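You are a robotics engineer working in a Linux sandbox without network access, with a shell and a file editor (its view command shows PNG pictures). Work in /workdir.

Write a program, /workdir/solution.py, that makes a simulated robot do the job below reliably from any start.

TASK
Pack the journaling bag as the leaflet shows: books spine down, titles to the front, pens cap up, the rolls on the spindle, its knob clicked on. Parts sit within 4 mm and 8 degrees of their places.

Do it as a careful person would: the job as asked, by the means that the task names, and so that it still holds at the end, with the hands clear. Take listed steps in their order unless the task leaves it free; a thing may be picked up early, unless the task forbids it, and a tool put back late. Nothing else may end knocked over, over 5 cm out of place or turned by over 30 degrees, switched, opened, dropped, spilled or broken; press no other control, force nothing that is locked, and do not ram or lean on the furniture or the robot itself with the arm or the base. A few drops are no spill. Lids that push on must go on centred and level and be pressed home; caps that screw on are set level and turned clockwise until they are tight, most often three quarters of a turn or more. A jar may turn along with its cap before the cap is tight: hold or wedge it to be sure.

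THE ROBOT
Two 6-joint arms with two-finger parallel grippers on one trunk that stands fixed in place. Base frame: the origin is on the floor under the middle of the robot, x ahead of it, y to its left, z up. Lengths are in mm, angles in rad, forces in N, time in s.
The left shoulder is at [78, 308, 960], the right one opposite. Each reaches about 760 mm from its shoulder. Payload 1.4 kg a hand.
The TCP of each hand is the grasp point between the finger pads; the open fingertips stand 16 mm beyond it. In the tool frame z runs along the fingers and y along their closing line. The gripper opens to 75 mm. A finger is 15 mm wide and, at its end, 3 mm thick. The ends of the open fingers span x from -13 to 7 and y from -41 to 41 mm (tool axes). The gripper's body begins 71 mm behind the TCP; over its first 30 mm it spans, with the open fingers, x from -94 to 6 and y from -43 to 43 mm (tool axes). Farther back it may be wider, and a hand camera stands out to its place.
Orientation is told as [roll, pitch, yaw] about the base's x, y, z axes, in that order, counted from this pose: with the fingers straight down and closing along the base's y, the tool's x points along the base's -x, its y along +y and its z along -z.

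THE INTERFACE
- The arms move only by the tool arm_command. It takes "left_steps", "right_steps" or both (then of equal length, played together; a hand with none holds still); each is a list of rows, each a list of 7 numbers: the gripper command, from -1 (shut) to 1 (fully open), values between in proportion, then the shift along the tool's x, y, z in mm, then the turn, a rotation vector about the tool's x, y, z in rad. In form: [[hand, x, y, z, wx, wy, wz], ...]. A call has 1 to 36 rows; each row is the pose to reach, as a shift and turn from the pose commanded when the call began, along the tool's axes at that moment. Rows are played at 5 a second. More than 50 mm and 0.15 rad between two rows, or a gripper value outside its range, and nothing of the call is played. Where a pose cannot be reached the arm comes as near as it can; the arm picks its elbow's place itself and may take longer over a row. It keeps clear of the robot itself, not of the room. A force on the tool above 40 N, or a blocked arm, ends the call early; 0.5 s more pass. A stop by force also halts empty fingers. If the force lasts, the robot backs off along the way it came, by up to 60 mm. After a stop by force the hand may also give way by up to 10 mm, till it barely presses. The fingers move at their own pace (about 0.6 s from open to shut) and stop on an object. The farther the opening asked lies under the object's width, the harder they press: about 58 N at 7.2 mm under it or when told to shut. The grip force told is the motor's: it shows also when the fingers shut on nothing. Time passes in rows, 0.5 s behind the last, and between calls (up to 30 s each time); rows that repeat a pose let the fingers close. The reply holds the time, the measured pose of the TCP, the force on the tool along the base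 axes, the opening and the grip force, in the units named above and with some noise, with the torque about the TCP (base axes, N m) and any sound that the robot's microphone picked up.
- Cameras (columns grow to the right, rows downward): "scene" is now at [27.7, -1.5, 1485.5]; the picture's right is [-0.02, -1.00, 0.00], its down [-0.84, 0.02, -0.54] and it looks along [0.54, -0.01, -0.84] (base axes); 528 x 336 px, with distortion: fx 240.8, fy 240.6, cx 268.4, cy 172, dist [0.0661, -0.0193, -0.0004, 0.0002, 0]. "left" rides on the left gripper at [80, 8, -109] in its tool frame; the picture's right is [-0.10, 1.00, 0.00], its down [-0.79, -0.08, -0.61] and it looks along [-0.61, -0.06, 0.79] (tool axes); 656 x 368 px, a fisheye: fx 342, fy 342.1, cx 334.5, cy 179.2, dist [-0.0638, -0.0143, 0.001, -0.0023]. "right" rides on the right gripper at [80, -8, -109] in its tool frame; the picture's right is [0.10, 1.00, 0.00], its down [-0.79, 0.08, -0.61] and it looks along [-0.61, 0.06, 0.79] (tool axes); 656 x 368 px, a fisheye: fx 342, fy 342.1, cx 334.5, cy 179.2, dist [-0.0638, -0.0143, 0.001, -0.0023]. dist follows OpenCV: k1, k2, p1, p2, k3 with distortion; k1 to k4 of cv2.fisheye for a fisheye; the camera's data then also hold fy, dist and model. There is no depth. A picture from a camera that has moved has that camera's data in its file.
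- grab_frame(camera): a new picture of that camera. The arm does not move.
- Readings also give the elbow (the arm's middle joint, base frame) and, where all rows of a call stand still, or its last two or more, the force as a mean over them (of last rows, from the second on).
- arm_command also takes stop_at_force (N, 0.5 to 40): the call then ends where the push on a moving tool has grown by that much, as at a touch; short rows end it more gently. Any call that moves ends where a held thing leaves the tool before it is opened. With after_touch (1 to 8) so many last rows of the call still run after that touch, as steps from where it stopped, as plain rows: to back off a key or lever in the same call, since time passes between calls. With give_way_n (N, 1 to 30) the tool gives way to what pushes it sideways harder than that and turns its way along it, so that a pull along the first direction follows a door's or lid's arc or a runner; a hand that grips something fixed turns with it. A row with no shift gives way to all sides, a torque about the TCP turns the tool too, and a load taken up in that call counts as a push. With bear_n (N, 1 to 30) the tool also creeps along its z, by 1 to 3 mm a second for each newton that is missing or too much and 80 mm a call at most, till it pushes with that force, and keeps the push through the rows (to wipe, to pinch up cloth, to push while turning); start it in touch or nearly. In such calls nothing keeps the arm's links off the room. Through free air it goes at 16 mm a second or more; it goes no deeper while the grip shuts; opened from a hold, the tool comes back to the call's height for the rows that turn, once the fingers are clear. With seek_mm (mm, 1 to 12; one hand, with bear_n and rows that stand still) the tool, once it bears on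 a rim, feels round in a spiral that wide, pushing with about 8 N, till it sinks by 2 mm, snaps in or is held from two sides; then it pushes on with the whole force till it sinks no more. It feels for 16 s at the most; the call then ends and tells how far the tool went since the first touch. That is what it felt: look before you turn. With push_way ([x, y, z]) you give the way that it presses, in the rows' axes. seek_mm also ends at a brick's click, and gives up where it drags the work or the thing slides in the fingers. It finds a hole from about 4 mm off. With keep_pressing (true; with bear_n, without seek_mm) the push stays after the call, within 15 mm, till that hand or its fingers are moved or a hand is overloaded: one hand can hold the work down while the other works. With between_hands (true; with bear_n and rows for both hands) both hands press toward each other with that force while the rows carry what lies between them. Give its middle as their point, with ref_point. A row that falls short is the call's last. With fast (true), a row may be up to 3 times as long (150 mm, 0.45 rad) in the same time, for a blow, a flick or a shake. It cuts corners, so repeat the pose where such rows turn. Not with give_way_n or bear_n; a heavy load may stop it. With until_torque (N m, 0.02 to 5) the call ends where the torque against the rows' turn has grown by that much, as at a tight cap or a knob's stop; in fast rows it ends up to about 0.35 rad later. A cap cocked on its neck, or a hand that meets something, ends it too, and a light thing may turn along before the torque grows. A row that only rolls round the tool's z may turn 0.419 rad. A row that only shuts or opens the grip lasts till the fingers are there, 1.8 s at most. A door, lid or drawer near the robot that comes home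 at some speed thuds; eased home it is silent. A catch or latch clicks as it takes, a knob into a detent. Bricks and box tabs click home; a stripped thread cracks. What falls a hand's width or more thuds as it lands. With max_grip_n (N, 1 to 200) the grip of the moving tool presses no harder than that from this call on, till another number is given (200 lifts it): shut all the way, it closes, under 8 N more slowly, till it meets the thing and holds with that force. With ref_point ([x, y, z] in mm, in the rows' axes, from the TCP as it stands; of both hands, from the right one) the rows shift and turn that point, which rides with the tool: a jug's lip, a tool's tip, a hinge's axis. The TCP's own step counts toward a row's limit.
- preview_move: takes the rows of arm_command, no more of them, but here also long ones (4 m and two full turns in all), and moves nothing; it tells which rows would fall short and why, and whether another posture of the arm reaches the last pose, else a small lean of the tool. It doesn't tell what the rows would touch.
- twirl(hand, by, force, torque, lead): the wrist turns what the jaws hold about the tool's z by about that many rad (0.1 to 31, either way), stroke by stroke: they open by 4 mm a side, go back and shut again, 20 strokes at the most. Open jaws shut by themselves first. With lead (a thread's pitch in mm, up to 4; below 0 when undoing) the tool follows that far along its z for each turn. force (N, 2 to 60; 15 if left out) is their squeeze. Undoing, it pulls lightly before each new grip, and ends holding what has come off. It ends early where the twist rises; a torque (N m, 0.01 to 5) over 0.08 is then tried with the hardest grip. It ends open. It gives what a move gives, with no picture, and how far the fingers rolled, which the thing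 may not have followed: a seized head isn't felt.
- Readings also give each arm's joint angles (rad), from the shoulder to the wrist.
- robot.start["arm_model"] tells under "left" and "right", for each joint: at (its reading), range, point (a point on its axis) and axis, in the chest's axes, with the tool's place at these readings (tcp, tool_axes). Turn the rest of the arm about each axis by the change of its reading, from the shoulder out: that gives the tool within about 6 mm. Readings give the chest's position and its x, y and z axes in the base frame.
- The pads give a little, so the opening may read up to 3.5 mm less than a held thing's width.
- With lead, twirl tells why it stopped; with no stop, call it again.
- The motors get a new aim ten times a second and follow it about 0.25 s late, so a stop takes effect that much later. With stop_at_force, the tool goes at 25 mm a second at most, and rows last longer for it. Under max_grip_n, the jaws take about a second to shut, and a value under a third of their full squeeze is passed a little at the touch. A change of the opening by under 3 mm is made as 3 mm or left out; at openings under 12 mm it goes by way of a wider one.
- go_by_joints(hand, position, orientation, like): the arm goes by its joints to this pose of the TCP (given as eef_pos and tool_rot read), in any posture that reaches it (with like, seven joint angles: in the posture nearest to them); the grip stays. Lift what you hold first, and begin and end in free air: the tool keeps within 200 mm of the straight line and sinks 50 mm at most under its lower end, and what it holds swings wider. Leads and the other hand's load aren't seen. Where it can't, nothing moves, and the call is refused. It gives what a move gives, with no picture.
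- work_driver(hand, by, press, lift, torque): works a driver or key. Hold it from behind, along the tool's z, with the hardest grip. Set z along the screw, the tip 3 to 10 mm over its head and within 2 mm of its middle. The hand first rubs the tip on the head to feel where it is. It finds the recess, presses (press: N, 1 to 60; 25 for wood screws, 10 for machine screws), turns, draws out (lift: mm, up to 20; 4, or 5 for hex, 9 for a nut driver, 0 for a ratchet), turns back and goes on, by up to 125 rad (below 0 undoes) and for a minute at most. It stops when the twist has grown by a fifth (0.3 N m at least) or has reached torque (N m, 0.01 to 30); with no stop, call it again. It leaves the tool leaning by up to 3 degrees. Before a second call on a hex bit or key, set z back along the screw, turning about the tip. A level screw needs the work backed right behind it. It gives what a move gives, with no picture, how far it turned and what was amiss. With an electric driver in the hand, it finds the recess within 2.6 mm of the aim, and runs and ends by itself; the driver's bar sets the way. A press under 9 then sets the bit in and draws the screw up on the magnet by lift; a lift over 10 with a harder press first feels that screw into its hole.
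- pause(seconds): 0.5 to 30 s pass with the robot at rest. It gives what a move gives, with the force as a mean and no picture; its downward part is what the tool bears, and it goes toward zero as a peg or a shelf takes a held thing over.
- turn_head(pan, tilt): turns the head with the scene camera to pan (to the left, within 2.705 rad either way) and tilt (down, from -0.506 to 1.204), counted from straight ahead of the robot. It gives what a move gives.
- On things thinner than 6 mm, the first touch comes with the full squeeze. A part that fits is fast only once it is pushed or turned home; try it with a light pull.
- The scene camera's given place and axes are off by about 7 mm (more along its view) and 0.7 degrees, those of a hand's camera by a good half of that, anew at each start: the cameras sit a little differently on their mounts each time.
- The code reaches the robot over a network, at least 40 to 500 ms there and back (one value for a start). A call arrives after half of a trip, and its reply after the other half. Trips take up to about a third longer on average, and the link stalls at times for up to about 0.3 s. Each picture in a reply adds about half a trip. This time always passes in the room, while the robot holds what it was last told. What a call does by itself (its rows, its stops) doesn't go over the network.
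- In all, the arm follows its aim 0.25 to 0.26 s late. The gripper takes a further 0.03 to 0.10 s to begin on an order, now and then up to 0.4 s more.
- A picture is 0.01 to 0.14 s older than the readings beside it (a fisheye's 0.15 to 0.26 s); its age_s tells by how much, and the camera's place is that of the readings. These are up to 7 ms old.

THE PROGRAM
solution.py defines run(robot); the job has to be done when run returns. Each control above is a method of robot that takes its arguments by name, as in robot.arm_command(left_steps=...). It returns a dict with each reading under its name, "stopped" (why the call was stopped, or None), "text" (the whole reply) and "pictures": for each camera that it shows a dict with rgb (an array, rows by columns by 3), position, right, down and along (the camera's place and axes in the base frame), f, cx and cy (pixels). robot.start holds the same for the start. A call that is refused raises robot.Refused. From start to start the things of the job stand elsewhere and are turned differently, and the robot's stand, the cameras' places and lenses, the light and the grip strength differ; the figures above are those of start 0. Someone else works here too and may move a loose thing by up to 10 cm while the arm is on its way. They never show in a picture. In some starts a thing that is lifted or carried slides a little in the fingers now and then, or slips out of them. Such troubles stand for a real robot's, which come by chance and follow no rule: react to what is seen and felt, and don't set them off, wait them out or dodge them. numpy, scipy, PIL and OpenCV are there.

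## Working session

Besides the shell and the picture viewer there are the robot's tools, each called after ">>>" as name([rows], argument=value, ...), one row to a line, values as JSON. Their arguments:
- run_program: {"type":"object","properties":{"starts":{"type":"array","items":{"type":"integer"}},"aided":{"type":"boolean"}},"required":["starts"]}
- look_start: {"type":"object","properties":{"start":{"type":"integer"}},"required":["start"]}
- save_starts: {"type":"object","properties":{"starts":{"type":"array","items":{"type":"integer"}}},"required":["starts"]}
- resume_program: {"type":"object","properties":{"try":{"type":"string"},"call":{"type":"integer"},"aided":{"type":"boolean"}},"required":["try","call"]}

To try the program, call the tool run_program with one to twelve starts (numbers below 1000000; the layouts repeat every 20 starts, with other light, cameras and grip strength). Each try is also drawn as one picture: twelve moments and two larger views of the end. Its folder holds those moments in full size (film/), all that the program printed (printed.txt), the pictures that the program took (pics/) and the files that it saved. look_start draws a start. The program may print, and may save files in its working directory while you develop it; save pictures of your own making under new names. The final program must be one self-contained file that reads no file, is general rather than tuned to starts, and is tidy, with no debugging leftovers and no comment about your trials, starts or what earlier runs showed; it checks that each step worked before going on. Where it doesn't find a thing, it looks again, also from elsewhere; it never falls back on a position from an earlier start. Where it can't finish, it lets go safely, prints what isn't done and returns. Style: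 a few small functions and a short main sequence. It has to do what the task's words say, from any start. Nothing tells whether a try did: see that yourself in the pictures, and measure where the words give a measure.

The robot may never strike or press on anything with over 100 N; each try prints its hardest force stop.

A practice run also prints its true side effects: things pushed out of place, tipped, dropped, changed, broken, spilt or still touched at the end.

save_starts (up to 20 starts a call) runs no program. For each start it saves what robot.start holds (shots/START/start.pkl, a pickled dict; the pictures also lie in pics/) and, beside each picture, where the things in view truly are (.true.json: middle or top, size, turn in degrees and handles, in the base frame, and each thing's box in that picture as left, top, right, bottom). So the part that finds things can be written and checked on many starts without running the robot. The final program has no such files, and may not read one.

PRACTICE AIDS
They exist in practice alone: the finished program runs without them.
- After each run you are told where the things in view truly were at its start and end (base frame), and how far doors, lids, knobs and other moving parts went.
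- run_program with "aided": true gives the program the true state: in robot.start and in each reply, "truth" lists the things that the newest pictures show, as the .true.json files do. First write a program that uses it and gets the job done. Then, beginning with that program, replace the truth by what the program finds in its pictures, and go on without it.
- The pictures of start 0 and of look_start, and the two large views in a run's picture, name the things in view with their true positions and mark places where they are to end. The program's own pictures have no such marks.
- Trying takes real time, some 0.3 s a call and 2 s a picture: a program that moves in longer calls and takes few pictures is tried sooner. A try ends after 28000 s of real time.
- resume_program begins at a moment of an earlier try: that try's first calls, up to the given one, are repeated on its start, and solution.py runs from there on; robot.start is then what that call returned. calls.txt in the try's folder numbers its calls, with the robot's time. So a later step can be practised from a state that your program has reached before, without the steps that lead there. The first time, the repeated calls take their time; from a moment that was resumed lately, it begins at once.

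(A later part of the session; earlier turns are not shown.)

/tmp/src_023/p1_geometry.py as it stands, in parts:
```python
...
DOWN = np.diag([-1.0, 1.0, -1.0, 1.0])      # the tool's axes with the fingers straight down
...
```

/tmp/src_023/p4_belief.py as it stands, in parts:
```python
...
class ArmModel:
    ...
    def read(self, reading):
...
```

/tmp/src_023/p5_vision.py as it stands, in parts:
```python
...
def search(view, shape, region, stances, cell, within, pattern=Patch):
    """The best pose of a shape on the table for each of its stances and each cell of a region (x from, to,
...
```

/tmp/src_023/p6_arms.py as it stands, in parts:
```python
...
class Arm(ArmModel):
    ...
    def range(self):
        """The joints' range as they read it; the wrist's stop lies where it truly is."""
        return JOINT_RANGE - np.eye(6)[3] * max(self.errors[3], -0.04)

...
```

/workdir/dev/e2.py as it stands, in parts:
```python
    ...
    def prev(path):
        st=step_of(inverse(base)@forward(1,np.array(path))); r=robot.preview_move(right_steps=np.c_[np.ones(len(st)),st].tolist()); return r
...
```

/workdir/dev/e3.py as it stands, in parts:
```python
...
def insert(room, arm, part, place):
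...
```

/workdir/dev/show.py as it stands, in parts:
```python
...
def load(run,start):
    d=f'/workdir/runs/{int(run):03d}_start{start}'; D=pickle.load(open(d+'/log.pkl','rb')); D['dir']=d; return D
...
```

View /workdir/runs/023_start88/film.png

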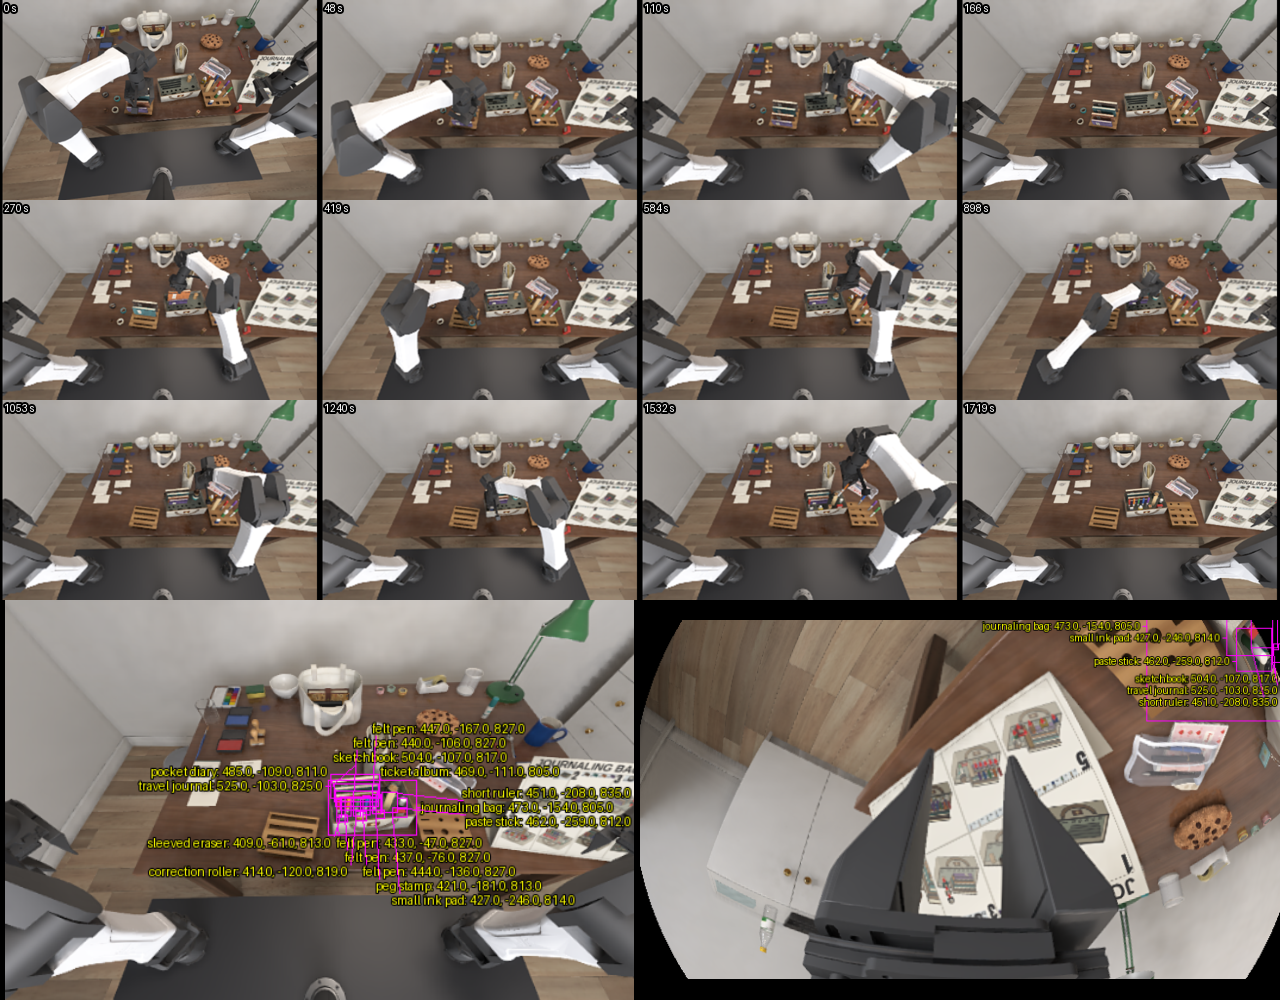

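```bash
cd /workdir; awk -F'[][]' '$2>=205 && $2<=245' runs/023_start88/notes.txt | cut -c1-170; echo ...; awk -F'[][]' '$2>=286 && $2<=410' runs/023_start88/notes.txt | grep -v "  push" | cut -c1-170
```

```text
[206]   look r bag:0.43>0.47/658/2.4 rack:0.67/2328/1.2 block:0.43>0.49/188/1.4 black :0.70/695/1.0
[208]   look r bag:0.37>0.45/488/1.6 rack:0.63/2397/0.4 block:0.48/112/0.3 black :0.66/721/0.8
[211]   look r bag:0.48/567/0.9 rack:0.67/2374/1.1 block:0.45>0.52/131/2.0 black :0.62/685/2.4
[211] taken 40.7 [ 0.3  0.1  1.6  0.   0.  -0. ]
[211] insertion cost 0.8 gap 5
[213]   look r bag:0.56/1285/1.6 block:0.60/460/0.6 black :0.57/662/1.4 correc:0.68/95/0.2 peg st:0.48/200/0.4 ink pa:0.57/125/0.4
[215]   look r bag:0.59/1428/0.6 block:0.61/418/0.2 black :0.60/669/1.1 correc:0.55/185/0.3 peg st:0.45/210/0.3 ink pa:0.61/112/0.2
[215]    hover [0. 0.] [-0. -0.] xyz [ 0.9 -0.8  8.8] deg [ 0.2 -0.1 -0.1] F [-0.2 -0.5  1.3]
[216]    push [ 0.  0. -2.  1.  0.  0. -3.] xyz [-3.3  1.2 -9.8] deg [0.5 1.  0.2] F [0.3 0.1 1.1]
[217]   look r bag:0.54/1724/1.4 block:0.59/406/0.3 black :0.69/671/1.5 correc:0.57/185/0.4 peg st:0.51/154/0.2 ink pa:0.67/110/0.0
[218]    push [ 0.  0. -9.  0.  0.  0. -4.] xyz [ -2.2  -0.2 -16.7] deg [0.2 0.8 0.2] F [ 0.5 -0.8  3.3]
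[218] ENTER black roll True
[219]    slide -10 [ -0.3  -0.4 -10.4] [-0.8 -0.8 -1.2]
[219] SINK black roll True xyz [ -0.5  -0.  -10.4] deg [0.  0.2 0.2] F [-0.8 -0.8 -1.2]
[222]   look r bag:0.57/1495/2.0 block:0.57/498/0.3 black :0.69/652/0.8 correc:0.52/198/0.1 peg st:0.47/200/0.5 ink pa:0.58/125/0.1
[222] PACKED black roll [ 0.3 -0.3  0. ] [ 0.1 -0.5]
[222] ===== knob
[222] PLAN knob left 3.2 w17 [-3.2  5.5 21.7] [ 0.4 -0.7 -0.6] bag [85. 32.]
[225]   look l bag:0.30/165/3.4 rack:0.47/812/0.2 knob:0.35>0.51/262/5.8 peg st:0.48/69/0.6
[227]   look l bag:0.38/129/1.4 rack:0.52/296/0.6 knob:0.50/274/4.6
[230]   look l bag:0.35>0.43/100/2.5 rack:0.29/299/0.3 knob:0.49/282/0.6 leafle:0.36>0.40/79/2.8 peg st:0.46>0.52/61/2.2
[230] taken 16.6 [-1.7 -0.   2.8  0.1  0.7  0.2]
[230] insertion cost 2.1 gap 0
[232]   look l bag:0.50/609/0.4 block:0.58/294/0.8 knob:0.43/251/1.9 leafle:0.26>0.41/250/4.9 ink pa:0.72/100/0.7
[234]   look l bag:0.47/532/1.1 block:0.58/105/0.2 knob:0.45/264/0.9 leafle:0.06>0.36/218/5.2 ink pa:0.49/62/0.5
[234]    hover [0.  4.5] [ 0.  11.3] xyz [-2.3  3.8  3.4] deg [-10.5   0.2   0. ] F [ 3.6 -2.4 -0.7]
[235]    push [ 0.   4.5 -2.   1.   0.   0.  -4.5] xyz [-3.1  4.7 -6.7] deg [-11.    0.6  -0.1] F [-0.2 -2.1  2.3]
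[236]    push [ 0.   0.  -2.   1.  -0.  -4.1 -4.5] xyz [-4.4  1.2 -8.7] deg [-10.7   1.2  -0.3] F [0.  2.8 4.1]
[237]    push [ 0.   0.  -9.   0.   0.   0.  -5.5] xyz [ -0.2   2.5 -11.9] deg [-1.  -0.3  0.1] F [ 1.3 -1.3  7.1]
[237] ENTER knob True
[238] STOPPED stopped in row 14 (left hand): the arm was blocked; the commanded pose is now the measured one
[240]    push [  0.    0.  -10.    0.    0.    0.   -0.5] xyz [-1.2  1.4 -9.1] deg [-1.3 -0.6 -0.1] F [-2.7  2.8  1.4]
[241]    push [  0.   0. -10.   0.   0.   0.   4.] xyz [ 11.5 -18.9  40. ] deg [-7.8 -5.7 -0. ] F [-1.   1.8  0. ]
[242]    push [  0.   0. -10.   0.   0.   0.   0.] xyz [ 2.  -6.1 -0.6] deg [-2.9 -2.3  0. ] F [ 1.9 -1.5  3.1]
[242] CLICK False xyz [ 2.  -6.1 -0.6] deg [-2.9 -2.3  0. ] F [ 1.9 -1.5  3.1]
[243]    slide 14.443097537258268 [-3.7  0.8  8.3] [ 3.3 -5.3  0.2]
[245]   look l bag:0.54/732/0.3 block:0.58/123/0.4 knob:0.51/255/1.2 leafle:0.12>0.37/213/4.4 ink pa:0.51/70/0.3
[245]    hover [-3.2  3.2] [-8.  8.] xyz [-3.9  5.1  5. ] deg [-7.2 -7.3  0.1] F [ 2.4 -2.4 -1.3]
...
[287] ENTER knob False
[288]    slide 12 [ 2.  -2.1 29.1] [-3.4  3.7 -0.4]
[288] MISHAP the knob does not go in
[289]    slide 80 [-0.7  2.2 75.6] [-1.8  1.4 -0.3]
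[294]   look r bag:0.56/1603/0.7 block:0.51/694/1.4 leafle:0.85/118/0.5 correc:0.43/182/0.4
[294] insertion cost 0.4 gap 0
[298]   look l bag:0.45/552/2.5 block:0.59/237/0.7 knob:0.39/238/0.7 leafle:0.28>0.43/242/3.7 ink pa:0.71/80/0.1
[300]   look l bag:0.47/410/0.8 knob:0.37/248/0.2 leafle:0.38/206/4.4
[300]    hover [3.2 3.2] [8. 8.] xyz [ 3.5  3.5 11.4] deg [-7.4  7.7  0.6] F [ 1.5 -3.  -0.4]
[303] ENTER knob True
[304] STOPPED stopped in row 15 (left hand): the arm was blocked; the commanded pose is now the measured one
[307] STOPPED stopped in row 15 (left hand): the arm was blocked; the commanded pose is now the measured one
[308] MISHAP the left arm was stopped
[309]    slide 80 [-1.2 -0.1 72.5] [-0.4  0.6 -1.3]
[309] insertion cost 0.4 gap 0
[309] insertion cost 0.3 gap 0
[309] insertion cost 0.3 gap 0
[309] insertion cost 0.3 gap 0
[309] insertion cost 0.3 gap 0
[309] insertion cost 0.3 gap 0
[309] insertion cost 0.3 gap 0
[309] insertion cost 0.5 gap 0
[309] insertion cost 0.3 gap 0
[309] insertion cost 0.5 gap 0
[311]   look l bag:0.35>0.47/239/4.6 rack:0.53/1334/0.8 block:0.48/75/0.2 knob:0.44/274/0.6 peg st:0.50/85/0.1 ink pa:0.48/67/0.3
[312]    slide -5 [ 0.7 -0.7 -0.3] [-2.  -0.2  4. ]
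[312] SINK knob True xyz [ 0.9 -0.9 -0.3] deg [-0.6 -0.4 -0.3] F [-2.  -0.2  4. ]
[315]   look l bag:0.43>0.52/411/3.4 rack:0.67/1072/0.2 block:0.43/92/0.6 knob:0.45/339/3.2 peg st:0.48/85/0.2 ink pa:0.40>0.53/65/2.4
[315] PLAN knob right 1.6 w17 [-2.  -3.5 23.7] [ 0.2  0.4 -0.9] bag [85. 32.]
[318]   look r rack:0.72/955/0.5 knob:0.31/398/2.8
[320]   look r rack:0.69/1255/1.8 knob:0.31/410/2.9
[323]   look r rack:0.70/1145/0.8 knob:0.31/410/2.1
[326]   look r rack:0.69/1172/0.5 knob:0.30/404/0.4
[327] MISHAP the grip on the knob has failed
[329]    slide 80 [ 3.5  5.9 94.7] [-2.8 -3.5 -0.8]
[332]   look l bag:0.61/1142/3.9 rack:0.67/1423/1.7 knob:0.35/309/2.0
[332] PLAN knob right 1.6 w17 [-2.  -3.5 23.7] [ 0.3  0.4 -0.9] bag [85. 32.]
[335]   look r rack:0.72/1011/0.4 knob:0.29/415/1.8
[337]   look r rack:0.70/1297/1.6 knob:0.27>0.33/404/4.1
[340]   look r rack:0.69/1290/0.6 knob:0.30/398/0.3
[343]   look r rack:0.69/1318/0.5 knob:0.28>0.31/402/1.4
[346]   look r rack:0.70/972/0.9 knob:0.35>0.38/315/3.9
[346] taken 15.2 [-7.7 -0.  -3.  -0.  -0.2 -0.1]
[346] insertion cost 0.2 gap 0
[348]   look r bag:0.45/578/2.5 knob:0.25/295/3.4
[351]   look r bag:0.53/588/1.0 knob:0.31>0.40/303/4.3 correc:0.46>0.55/78/1.6
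[351]    hover [-0.  -4.5] [ -0.  -11.3] xyz [-0.5 -3.9 14.5] deg [11.1 -0.5 -0.2] F [ 1.6  1.6 -0.4]
[354] ENTER knob False
[355]    slide 13.25543236560361 [ 4.8 -1.5 15.3] [ 0.1  0.4 -0.8]
[357]   look r bag:0.54/683/0.9 knob:0.37/300/2.9
[357]    hover [-4.5  0. ] [-11.3   0. ] xyz [-2.6  3.  14. ] deg [ -1.2 -10.2  -0.2] F [2.  1.2 0.4]
[360] ENTER knob False
[361]    slide 13.382468242734035 [ 3.5  1.9 15.6] [ 0.1 -0.4 -1.1]
[363]   look r bag:0.51/716/1.0 knob:0.38/295/1.4
[363]    hover [0.  4.5] [ 0.  11.3] xyz [ 2.9  6.9 14.4] deg [-12.    0.7  -0.6] F [-2.   0.  -0.8]
[366] ENTER knob False
[367]    slide 13.790581489380884 [ 3.7  2.2 16.6] [-0.4  1.5 -0.8]
[369]   look r bag:0.49/716/0.5 knob:0.36/289/1.7
[369]    hover [0.  4.5] [ 0.  11.3] xyz [ 3.3  7.5 14.3] deg [-12.7   0.9  -0.4] F [-3.3 -1.  -0.7]
[372] ENTER knob False
[373]    slide 13.83504096532522 [ 2.2  2.  16.2] [ 0.6  0.  -0.2]
[375]   look r bag:0.53/632/0.4 knob:0.31>0.41/273/3.2 correc:0.53/151/1.2
[375]    hover [ 4.5 -0. ] [11.3 -0. ] xyz [ 3.5  1.3 12.9] deg [-7.7 15.   0.9] F [-2.2 -0.3  0. ]
[378] ENTER knob False
[379]    slide 13.124919636080335 [ 3.1 -1.7 16.5] [ 0.  -0.4 -0.6]
[381]   look r bag:0.59/560/0.8 knob:0.36>0.46/226/5.7 correc:0.57/118/1.0
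[381]    hover [ 4.5 -0. ] [11.3 -0. ] xyz [ 2.9 -1.  13.7] deg [-10.6  16.9   1.5] F [-2.   1.   0.1]
[385] ENTER knob False
[386] TEXT stopped in row 5 (right hand): the held thing left the tool; the commanded pose is now the measured one
[386] STOPPED stopped in row 5 (right hand): the held thing left the tool; the commanded pose is now the measured one
[387] MISHAP the knob has slipped out
[389]    slide 80 [-0.4  0.1 79.2] [ 0.4  0.4 -1.5]
[392]   look l bag:0.49/1076/0.8 rack:0.64/1072/1.1 block:0.59/191/0.4 knob:0.14/342/1.3
[394]   look l bag:0.63/884/1.5 rack:0.69/1925/0.8 knob:0.13/310/0.9
[396]   look l bag:0.49/396/0.8 rack:0.72/2068/1.0 knob:0.12/289/9.9
[398]   look l bag:0.49/548/2.7 rack:0.71/1724/0.4
[400]   look l bag:0.47/253/2.2 rack:0.46/1231/1.3
[400]   retrace 2 0.27 [301.4  59.4]
[400]   retrace 2 0.28 [413.3  47.8]
[400]   retrace 2 0.28 [435.7 188.4]
[400]   retrace 2 0.27 [326.8 202.7]
[400]   retrace 2 0.25 [309.1  82.2]
[400] MISSING knob [419.7 167.3] -8.0
[403]   look r bag:0.50/982/1.8 rack:0.74/151/0.5 knob:0.25/269/1.6
[403] PACKED knob [-0.9  0.6  0.1] [-0.5 -0.1]
[403] ===== eraser
[403] PLAN eraser right 1.4 w22 [-0.  -2.1 53.7] [ 0.   0.3 -1. ] bag [-99.8 -53.8]
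[405]   look r bag:0.47/1131/3.2 rack:0.11>0.58/125/5.0 block:0.56/1202/1.1 eraser:0.69/227/0.2 leafle:0.56/450/0.7 peg st:0.60/299/0.8 ink pa:0.62/142/0.5
[407]   look r bag:0.36>0.38/829/1.1 block:0.53/1191/0.5 eraser:0.70/269/0.3 leafle:0.58/357/0.3 peg st:0.57/387/0.7 ink pa:0.58/182/0.1
[410]   look r bag:0.33/1010/2.9 rack:0.60/101/0.4 block:0.51/1053/0.9 eraser:0.53>0.57/341/1.5 leafle:0.60/428/0.6 peg st:0.66/301/0.5 ink pa:0.59/150/0.1
[410] taken 20.0 [ 1.8  0.   1.4  0.  -0.1  0. ]
[410] insertion cost 0.5 gap 0
```

```bash
cd /workdir; sed -n 1,40p dev/s73.py
```

```text
from show import *
import re
np.set_printoptions(precision=1,linewidth=220)
for run in sys.argv[1:]:
  for d in sorted(glob.glob(f'/workdir/runs/{int(run):03d}_*')):
    D=pickle.load(open(d+'/log.pkl','rb')); notes=open(d+'/notes.txt').read().split('\n')
    res=[l for l in notes if 'ENTER' in l or 'SINK' in l]
    sinks={}
    for a,b in zip(res,res[1:]+['']):
        if 'ENTER' in a: sinks[len(sinks)]=('True' in a, 'SINK' in b and 'True' in b)
    k=0
    for e in D.get('entries',[]):
        if 'ok' not in e: continue
        s=sinks.get(k); k+=1
        if e['name'] in BOOKS and e['carrier']=='bag':
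            st=np.array(e['steps']); good=s[1] and (len(st)<4 or True)
            print(d[-2:],e['call'],e['name'][:3],'OK ' if good else 'BAD',np.degrees(e['lean']),e['landing'],'|',' '.join(f"({x[0]:.1f},{x[1]:.1f},{x[2]:.1f};{np.degrees(x[4]):.1f};{x[8]:.0f})" for x in st),e['P'][2:5])
```

```bash
cd /workdir; cat > dev/s75.py <<'E'
import pickle,sys,glob,numpy as np,re
sys.path.insert(0,'/workdir/dev')
np.set_printoptions(suppress=True,linewidth=200,precision=1)
src=''.join(open(f).read() for f in sorted(glob.glob('/workdir/src/p[0-9]*.py')))
exec(src)
for d in sorted(glob.glob('/workdir/runs/02[123]_start*')):
    try: L=pickle.load(open(d+'/log.pkl','rb'))['log']
    except Exception as e: continue
    notes=open(d+'/notes.txt').read()
    for m in re.finditer(r'\[(\d+)\] ENTER knob True',notes):
        c=int(m.group(1))
        for k in range(c,c+5):
            name,kw,r=L[k]
            if name!='arm_command': continue
            h='left' if 'left_steps' in kw else 'right'
            rows=np.array(kw[h+'_steps']); prev=L[k-1][2]
            R=Rotation.from_euler('xyz',prev[h+'_tool_rot']).as_matrix()@DOWN[:3,:3]
            n=len(rows); st=re.search(r'row (\d+)',r['stopped'] or '')
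            row=int(st.group(1)) if st else n
            print(d[-10:],k+1,h[0],'rows',n,'stop',row if st else '-','cmd',R@rows[row-1,1:4],'end',R@rows[-1,1:4],'rot',np.degrees(np.linalg.norm(rows[row-1,4:])).round(1),'moved',np.array(r[h+'_eef_pos'])-prev[h+'_eef_pos'],'F',np.array(r[h+'_force']),r.get('heard'),'dt %.1f'%(r['time_s']-prev['time_s']),'q2 %.2f'%r[h+'_joint angles'][3])
            if st or r.get('heard'): break
E
python dev/s75.py; python - <<'E'
import pickle
L=pickle.load(open('/workdir/runs/023_start88/log.pkl','rb'))['log']
print(L[237][2]['text'])
E
```

```text
22_start70 255 r rows 10 stop - cmd [-20.2  -6.2 -25.2] end [-20.2  -6.2 -25.2] rot 6.3 moved [-0.7 -0.7 -1.8] F [-0.4 -1.1 11.3] None dt 2.9 q2 1.87
22_start70 256 r rows 10 stop - cmd [-18.7  -3.9 -23.4] end [-18.7  -3.9 -23.4] rot 5.8 moved [-1.7 -1.  -2. ] F [ 0.2 -0.3 15.2] snap dt 3.1 q2 1.87
22_start71 205 l rows 10 stop - cmd [-10.9  10.9 -27.1] end [-10.9  10.9 -27.1] rot 5.2 moved [-0.6  0.  -2. ] F [-0.9  0.3  9.1] None dt 2.6 q2 0.79
22_start71 206 l rows 10 stop - cmd [-11.7  11.9 -28.3] end [-11.7  11.9 -28.3] rot 5.8 moved [-1.3  1.8 -2.3] F [-0.4 -0.7 15.9] snap dt 2.7 q2 0.81
22_start72 630 l rows 7 stop - cmd [ -6.4  11.2 -22.5] end [ -6.4  11.2 -22.5] rot 4.3 moved [-0.3  0.2 -1. ] F [-0.9 -0.2 11.3] None dt 1.9 q2 0.99
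22_start72 631 l rows 8 stop - cmd [ -5.3   7.4 -17.9] end [ -5.3   7.4 -17.9] rot 3.3 moved [-0.6  0.2 -2. ] F [-0.7  1.4 15.3] snap dt 2.2 q2 0.99
22_start73 351 l rows 10 stop - cmd [ -8.3  12.8 -26.9] end [ -8.3  12.8 -26.9] rot 5.1 moved [-0.3  0.7 -1.3] F [-0.1  0.4 10.2] None dt 2.6 q2 0.76
22_start73 352 l rows 10 stop - cmd [ -9.1  13.5 -28.2] end [ -9.1  13.5 -28.2] rot 5.7 moved [-1.3  1.4 -2.7] F [-0.1 -0.3 16. ] snap dt 2.7 q2 0.77
22_start74 203 l rows 12 stop - cmd [-15.8  13.1 -36.7] end [-15.8  13.1 -36.7] rot 6.9 moved [-0.6  0.8 -1.9] F [-1.   0.1 12.5] None dt 3.0 q2 0.98
22_start74 204 l rows 12 stop 12 cmd [-16.6  14.2 -38.9] end [-16.6  14.2 -38.9] rot 7.6 moved [ 1.1 -1.5  2.5] F [-0.7 -0.2  6.1] snap dt 3.6 q2 0.97
22_start75 223 l rows 7 stop - cmd [ -7.2   3.4 -16.8] end [ -7.2   3.4 -16.8] rot 2.9 moved [-0.6  0.  -1.4] F [-1.   0.6 11.8] None dt 2.1 q2 1.21
22_start75 224 l rows 7 stop - cmd [ -9.3   2.6 -17.3] end [ -9.3   2.6 -17.3] rot 3.2 moved [-0.9  0.2 -1.4] F [-1.7  2.1 14.7] snap dt 2.2 q2 1.21
22_start76 200 l rows 7 stop - cmd [ -5.7   8.1 -18.3] end [ -5.7   8.1 -18.3] rot 3.4 moved [-0.4  0.1 -1.1] F [ 0.8 -1.5 13.3] None dt 2.3 q2 0.76
22_start76 201 l rows 8 stop - cmd [ -5.1   6.6 -19. ] end [ -5.1   6.6 -19. ] rot 3.3 moved [-0.3  0.4 -1.8] F [ 0.3 -0.9 16.7] snap dt 2.5 q2 0.75
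22_start77 212 l rows 8 stop - cmd [ -9.4   4.8 -20.8] end [ -9.4   4.8 -20.8] rot 3.7 moved [-1.5 -0.7 -1.3] F [-0.9  1.5 11.3] None dt 2.3 q2 0.68
22_start77 213 l rows 8 stop - cmd [ -7.6   7.6 -21.6] end [ -7.6   7.6 -21.6] rot 4.0 moved [-1.   0.5 -2.4] F [-0.5  0.7 14.9] snap dt 2.3 q2 0.70
22_start78 208 l rows 12 stop - cmd [-15.4  14.4 -37.1] end [-15.4  14.4 -37.1] rot 6.9 moved [-0.3  0.8 -1.9] F [-0.3  0.2 12.8] None dt 3.1 q2 0.94
22_start78 209 l rows 13 stop 13 cmd [-15.7  15.5 -39.4] end [-15.7  15.5 -39.4] rot 7.7 moved [-0.1 -1.5  2.8] F [-2.5  2.8  3.7] snap dt 3.8 q2 0.94
22_start79 257 l rows 8 stop - cmd [ -6.8   7.9 -21.9] end [ -6.8   7.9 -21.9] rot 3.8 moved [-0.7  0.7 -1.5] F [ 0.5  0.4 12.3] None dt 2.2 q2 0.50
22_start79 258 l rows 9 stop - cmd [ -7.3   7.8 -22.5] end [ -7.3   7.8 -22.5] rot 4.1 moved [-0.6  0.8 -1.5] F [-0.5  1.3 16.5] snap dt 2.4 q2 0.44
23_start80 269 r rows 8 stop - cmd [ -8.   -6.8 -18.6] end [ -8.   -6.8 -18.6] rot 3.3 moved [-0.4 -1.2 -1.7] F [-2.1 -0.3  9.9] None dt 2.2 q2 0.88
23_start80 270 r rows 8 stop - cmd [ -9.5  -2.6 -19.3] end [ -9.5  -2.6 -19.3] rot 3.6 moved [-0.3 -0.4 -1.7] F [-1.6 -0.3 16. ] snap dt 2.1 q2 0.89
23_start81 203 l rows 12 stop 12 cmd [-16.2  12.4 -37.7] end [-16.2  12.4 -37.7] rot 6.9 moved [ 0.2 -1.5  2.3] F [-0.8  0.6  3.8] None dt 3.6 q2 0.74
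23_start81 214 l rows 12 stop 12 cmd [-13.3  14.8 -37.8] end [-13.3  14.8 -37.8] rot 6.9 moved [ 0.5 -1.1  1. ] F [-1.   2.1  2.9] snap dt 3.7 q2 0.73
23_start82 194 l rows 9 stop - cmd [ -9.1  11.2 -24.4] end [ -9.1  11.2 -24.4] rot 4.7 moved [-0.2  0.8 -1.5] F [-0.9  1.2 11.5] None dt 2.7 q2 0.93
23_start82 195 l rows 10 stop - cmd [-10.   12.  -25.6] end [-10.   12.  -25.6] rot 5.2 moved [-0.5  1.7 -1.9] F [-0.4  1.4 15.5] snap dt 2.9 q2 0.93
23_start83 199 l rows 8 stop - cmd [ -5.1   6.  -22.7] end [ -5.1   6.  -22.7] rot 3.4 moved [ 0.1  1.1 -1.7] F [-1.6  1.7  9.3] None dt 2.4 q2 0.58
23_start83 200 l rows 8 stop - cmd [ -5.3   5.8 -19.5] end [ -5.3   5.8 -19.5] rot 3.2 moved [-1.5 -0.4 -1.4] F [-1.2  1.7 14. ] snap dt 2.3 q2 0.61
23_start84 234 l rows 12 stop - cmd [-17.3  11.  -36.4] end [-17.3  11.  -36.4] rot 6.9 moved [-0.5  0.8 -1.9] F [-3.1  1.4 12.3] None dt 3.1 q2 0.99
23_start84 235 l rows 12 stop 12 cmd [-17.4  13.  -38.6] end [-17.4  13.  -38.6] rot 7.6 moved [ 1.3 -0.8  2.7] F [-1.8  1.1  4.2] snap dt 3.7 q2 1.00
23_start85 202 l rows 9 stop - cmd [-10.5  13.2 -24.9] end [-10.5  13.2 -24.9] rot 5.3 moved [-0.8 -0.1 -1.3] F [-0.2  0.2 11.4] None dt 2.6 q2 0.87
23_start85 203 l rows 9 stop - cmd [ -9.8  11.2 -25.4] end [ -9.8  11.2 -25.4] rot 5.1 moved [-0.6  1.2 -1.6] F [ 0.8 -0.2 16.8] snap dt 2.6 q2 0.87
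23_start86 246 l rows 10 stop - cmd [-11.2  11.8 -29.5] end [-11.2  11.8 -29.5] rot 5.6 moved [-0.7  0.4 -2.1] F [ 0.8 -1.9 13.1] None dt 2.7 q2 0.72
23_start86 247 l rows 11 stop - cmd [-11.9  12.3 -31. ] end [-11.9  12.3 -31. ] rot 6.2 moved [-1.2  1.1 -3.4] F [ 1.3 -0.7 16.3] snap dt 2.9 q2 0.73
23_start87 261 r rows 10 stop - cmd [-19.2  -2.1 -24.1] end [-19.2  -2.1 -24.1] rot 5.8 moved [-1.   0.2 -2.2] F [-4.2  0.8 13.6] snap dt 3.0 q2 2.05
23_start88 238 l rows 14 stop 14 cmd [-13.2  15.2 -49.3] end [-13.2  15.2 -49.3] rot 8.2 moved [-0.1  0.1  2.9] F [-3.7  4.1  1.9] None dt 4.4 q2 0.53
23_start88 249 l rows 14 stop 14 cmd [-11.6  16.7 -49.4] end [-11.6  16.7 -49.4] rot 8.3 moved [ 0.8 -0.2  3.1] F [-3.7  4.7 -0.2] None dt 4.2 q2 0.52
23_start88 260 l rows 14 stop 14 cmd [-15.5  17.7 -56.6] end [-15.5  17.7 -56.6] rot 9.3 moved [ 0.1 -0.5  2.7] F [-3.7  4.   1. ] None dt 4.2 q2 0.53
23_start88 277 l rows 14 stop 14 cmd [-11.9  17.4 -50.4] end [-11.9  17.4 -50.4] rot 8.4 moved [ 0.6 -0.1  3. ] F [-3.8  4.2  3. ] None dt 4.2 q2 0.64
23_start88 304 l rows 15 stop 15 cmd [-15.2  15.5 -52.2] end [-15.2  15.5 -52.2] rot 8.7 moved [ 0.  -1.   3.3] F [-3.5  3.1  3.4] None dt 4.3 q2 0.82
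23_start89 235 l rows 7 stop - cmd [ -5.6   4.9 -17.6] end [ -5.6   4.9 -17.6] rot 2.7 moved [-0.3  0.1 -0.8] F [ 0.1 -0.2 12.9] None dt 2.1 q2 0.86
23_start89 236 l rows 8 stop - cmd [ -6.2   5.4 -18.2] end [ -6.2   5.4 -18.2] rot 3.0 moved [-0.7  0.1 -1.7] F [-1.   1.  16.2] snap dt 2.3 q2 0.87
time_s: 654.8
left_eef_pos: [502.1, -239.5, 888.5]
left_tool_rot: [0.0, -0.988, -0.965]
left_force: [-3.7, 4.1, 1.9]
left_wrist_torque: [0.06, -0.02, -0.01]
left_gripper_width: 16.6
left_finger_force: 58.7
left_joint angles: [0.869, 1.239, 0.0, 0.525, 0.391, 1.491, -0.054]
left_elbow: [234.0, 94.1, 1046.0]
right_eef_pos: [187.7, -519.7, 1058.6]
right_tool_rot: [-0.011, -0.288, -0.998]
right_force: [-0.2, 0.5, 0.6]
right_wrist_torque: [0.02, -0.01, -0.01]
right_gripper_width: 60.7
right_finger_force: 0.0
right_joint angles: [-1.038, -0.119, 0.0, 1.611, 1.361, 1.569, -0.038]
right_elbow: [53.9, -290.0, 1222.0]
left joints allow a turn about the tool's z of: [1.92, -2.094]
chest position: [-0.1, -0.1, 960.1]
chest axes: [[1.0, 0.0, 0.0001], [0.0, 1.0, 0.0], [-0.0001, 0.0, 1.0]]
head pan, tilt: [0.0, 1.002]
stops so far: 1
stopped in row 14 (left hand): the arm was blocked; the commanded pose is now the measured one
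```

```bash
cd /workdir; export OMP_NUM_THREADS=1; rm -f v/a.png; sed -n 1,60p dev/show.py; python dev/show.py 23 88 3 1 311 315 318 320 326 332 343 346 348
```

```text
# show.py run start cols scale call.. [-n] [-c name width]: pictures of a logged run with the fitted outlines
from lib import *
SH={'leaflet':leaflet_shape(),'bag':bag_shape(),'rack':rack_shape(),'block':block_shape()}|part_shapes()
def load(run,start):
    d=f'/workdir/runs/{int(run):03d}_start{start}'; D=pickle.load(open(d+'/log.pkl','rb')); D['dir']=d; return D
def picture(D,call):
    (cam,p),=D['log'][call-1][2]['pictures'].items(); p=dict(p)
    files=sorted([f for f in glob.glob(D['dir']+'/pics/*.png') if '/000_' not in f],key=lambda f:int(f.split('/')[-1].split('_')[0]))
    f=files[sum(e is not None and e[0]=='grab_frame' for e in D['log'][:call])-1+(D['log'][0] is None)]; assert cam in f.split('/')[-1]
    p['rgb']=cv2.imread(f)[...,::-1].copy(); return p
def shot(D,call): return [s for s in D['shots'] if s['call']==call][-1]
def view_of(D,call):
    s=shot(D,call); return View(picture(D,call),s['camera'],[(gripper_shape(a,round(w,1)),p) for a,w,p in s['arms']]),{n:(SH[n],p) for n,p in s['poses'].items()}
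def outlines(D,call,names=None):
    v,sc=view_of(D,call)
    return v,[Outline(v,*sc[n],[x for k,x in sc.items() if k!=n],2000) for n in names or shot(D,call)['fits'] if n in sc]
def draw(D,c,scale,bare=False,crop=None,gain=1.3):
    try: v,o=outlines(D,c)
    except IndexError: p=picture(D,c); v,o=View(p,given_pose(p),[]),[]
    if crop:
        n=[k for k in SH if k.startswith(crop[0])][0]; at=v.project(apply(inverse(v.pose)@shot(D,c)['poses'][n],[SH[n].centre]))[0]
        im=np.ascontiguousarray(overlay(v,[] if bare else o,scale,(at,crop[1]),gain))
    else:
        im=overlay(v,[] if bare else o,max(scale,1),gain=gain); im=cv2.resize(np.ascontiguousarray(im),(int(656*scale),int(368*scale)),interpolation=cv2.INTER_AREA)
    cv2.putText(im,str(c),(4,16),0,.55,(0,255,255),1); return im
if __name__=='__main__':
    a=sys.argv[1:]; crop=None
    if '-c' in a: i=a.index('-c'); crop=(a[i+1],int(a[i+2])); a=a[:i]+a[i+3:]
    bare='-n' in a; a=[x for x in a if x!='-n']; D=load(a[0],a[1])
    tile([draw(D,c,float(a[3]),bare,crop) for c in list(map(int,a[4:])) or [s['call'] for s in D['shots']]],int(a[2]))
```

View /workdir/v/a.png

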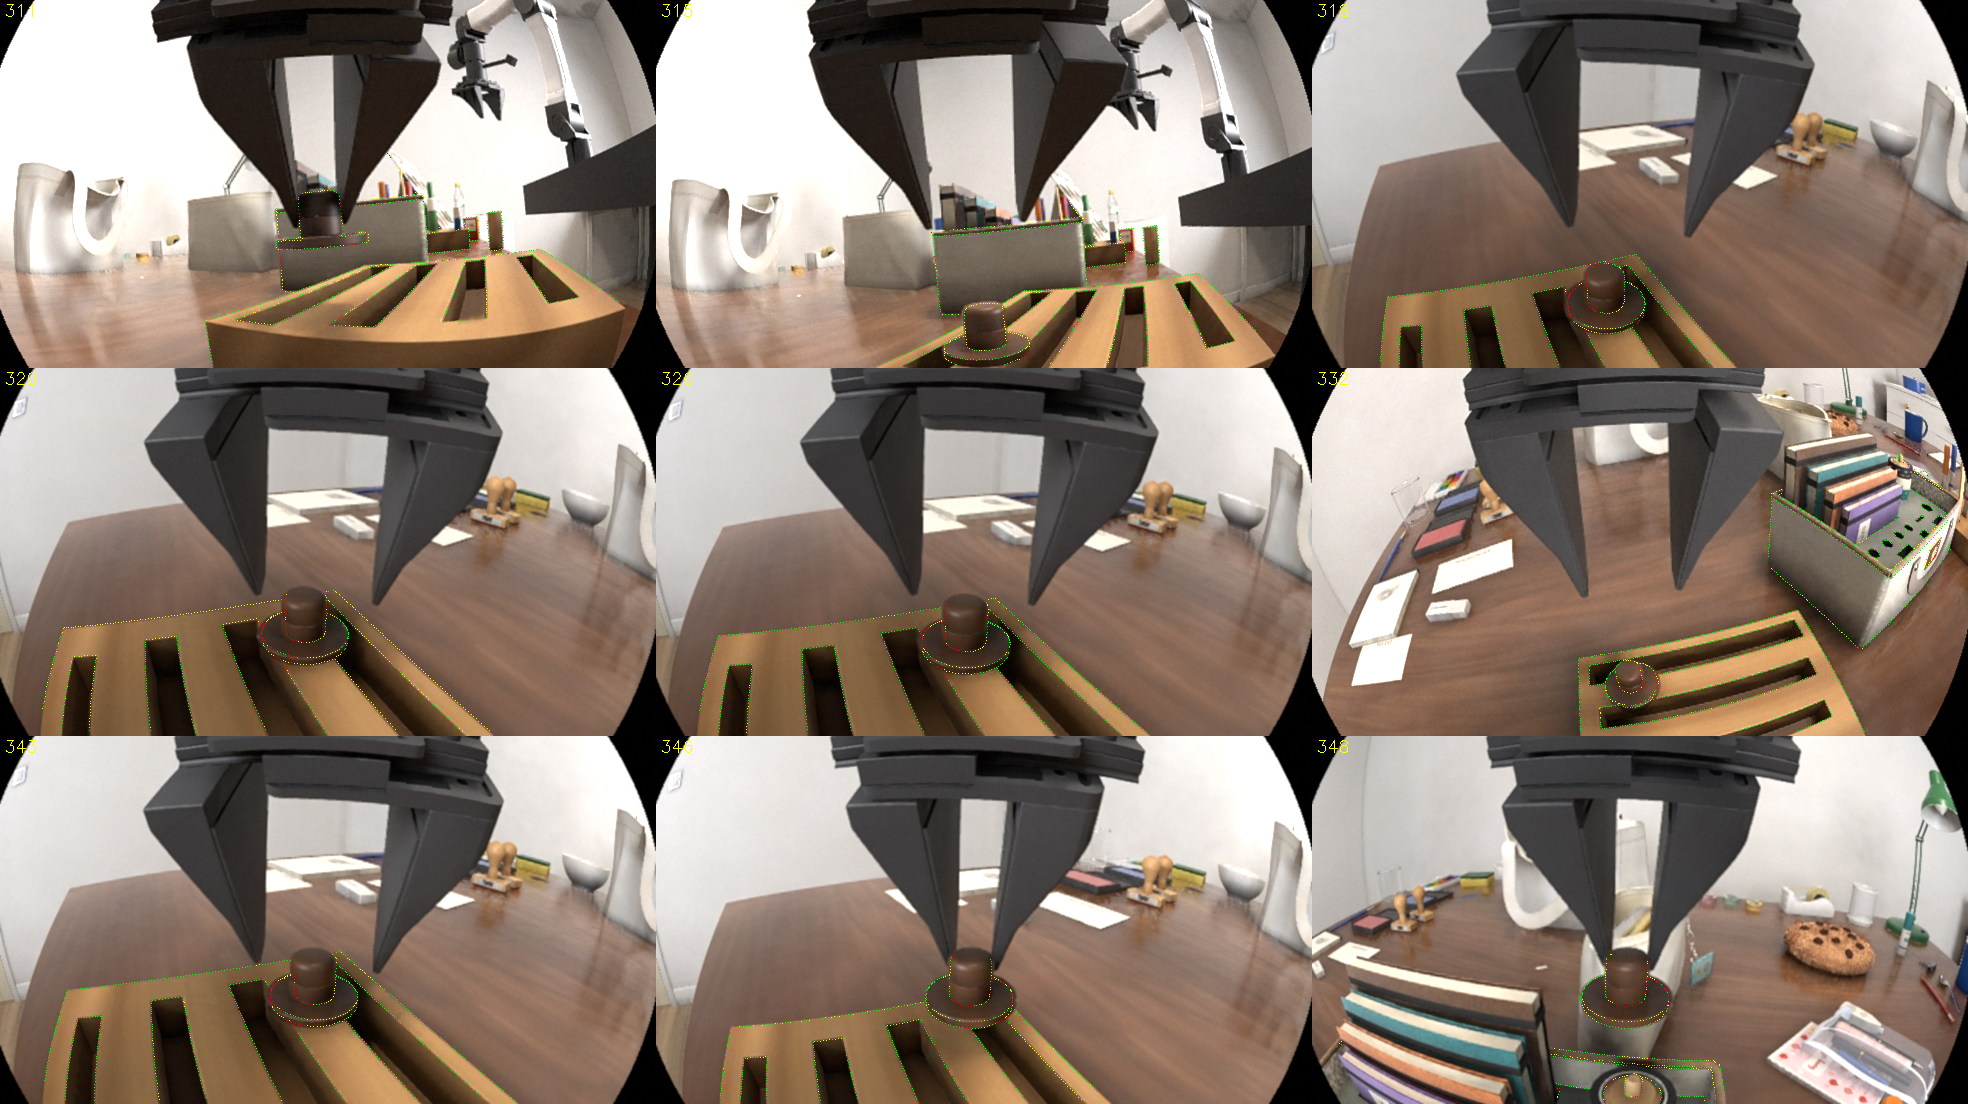

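```bash
cd /workdir; export OMP_NUM_THREADS=1; rm -f v/a.png; python dev/show.py 23 88 4 4 311 315 318 320 326 332 343 346 348 351 357 403 -c knob 120
```

```text
(no output)
```

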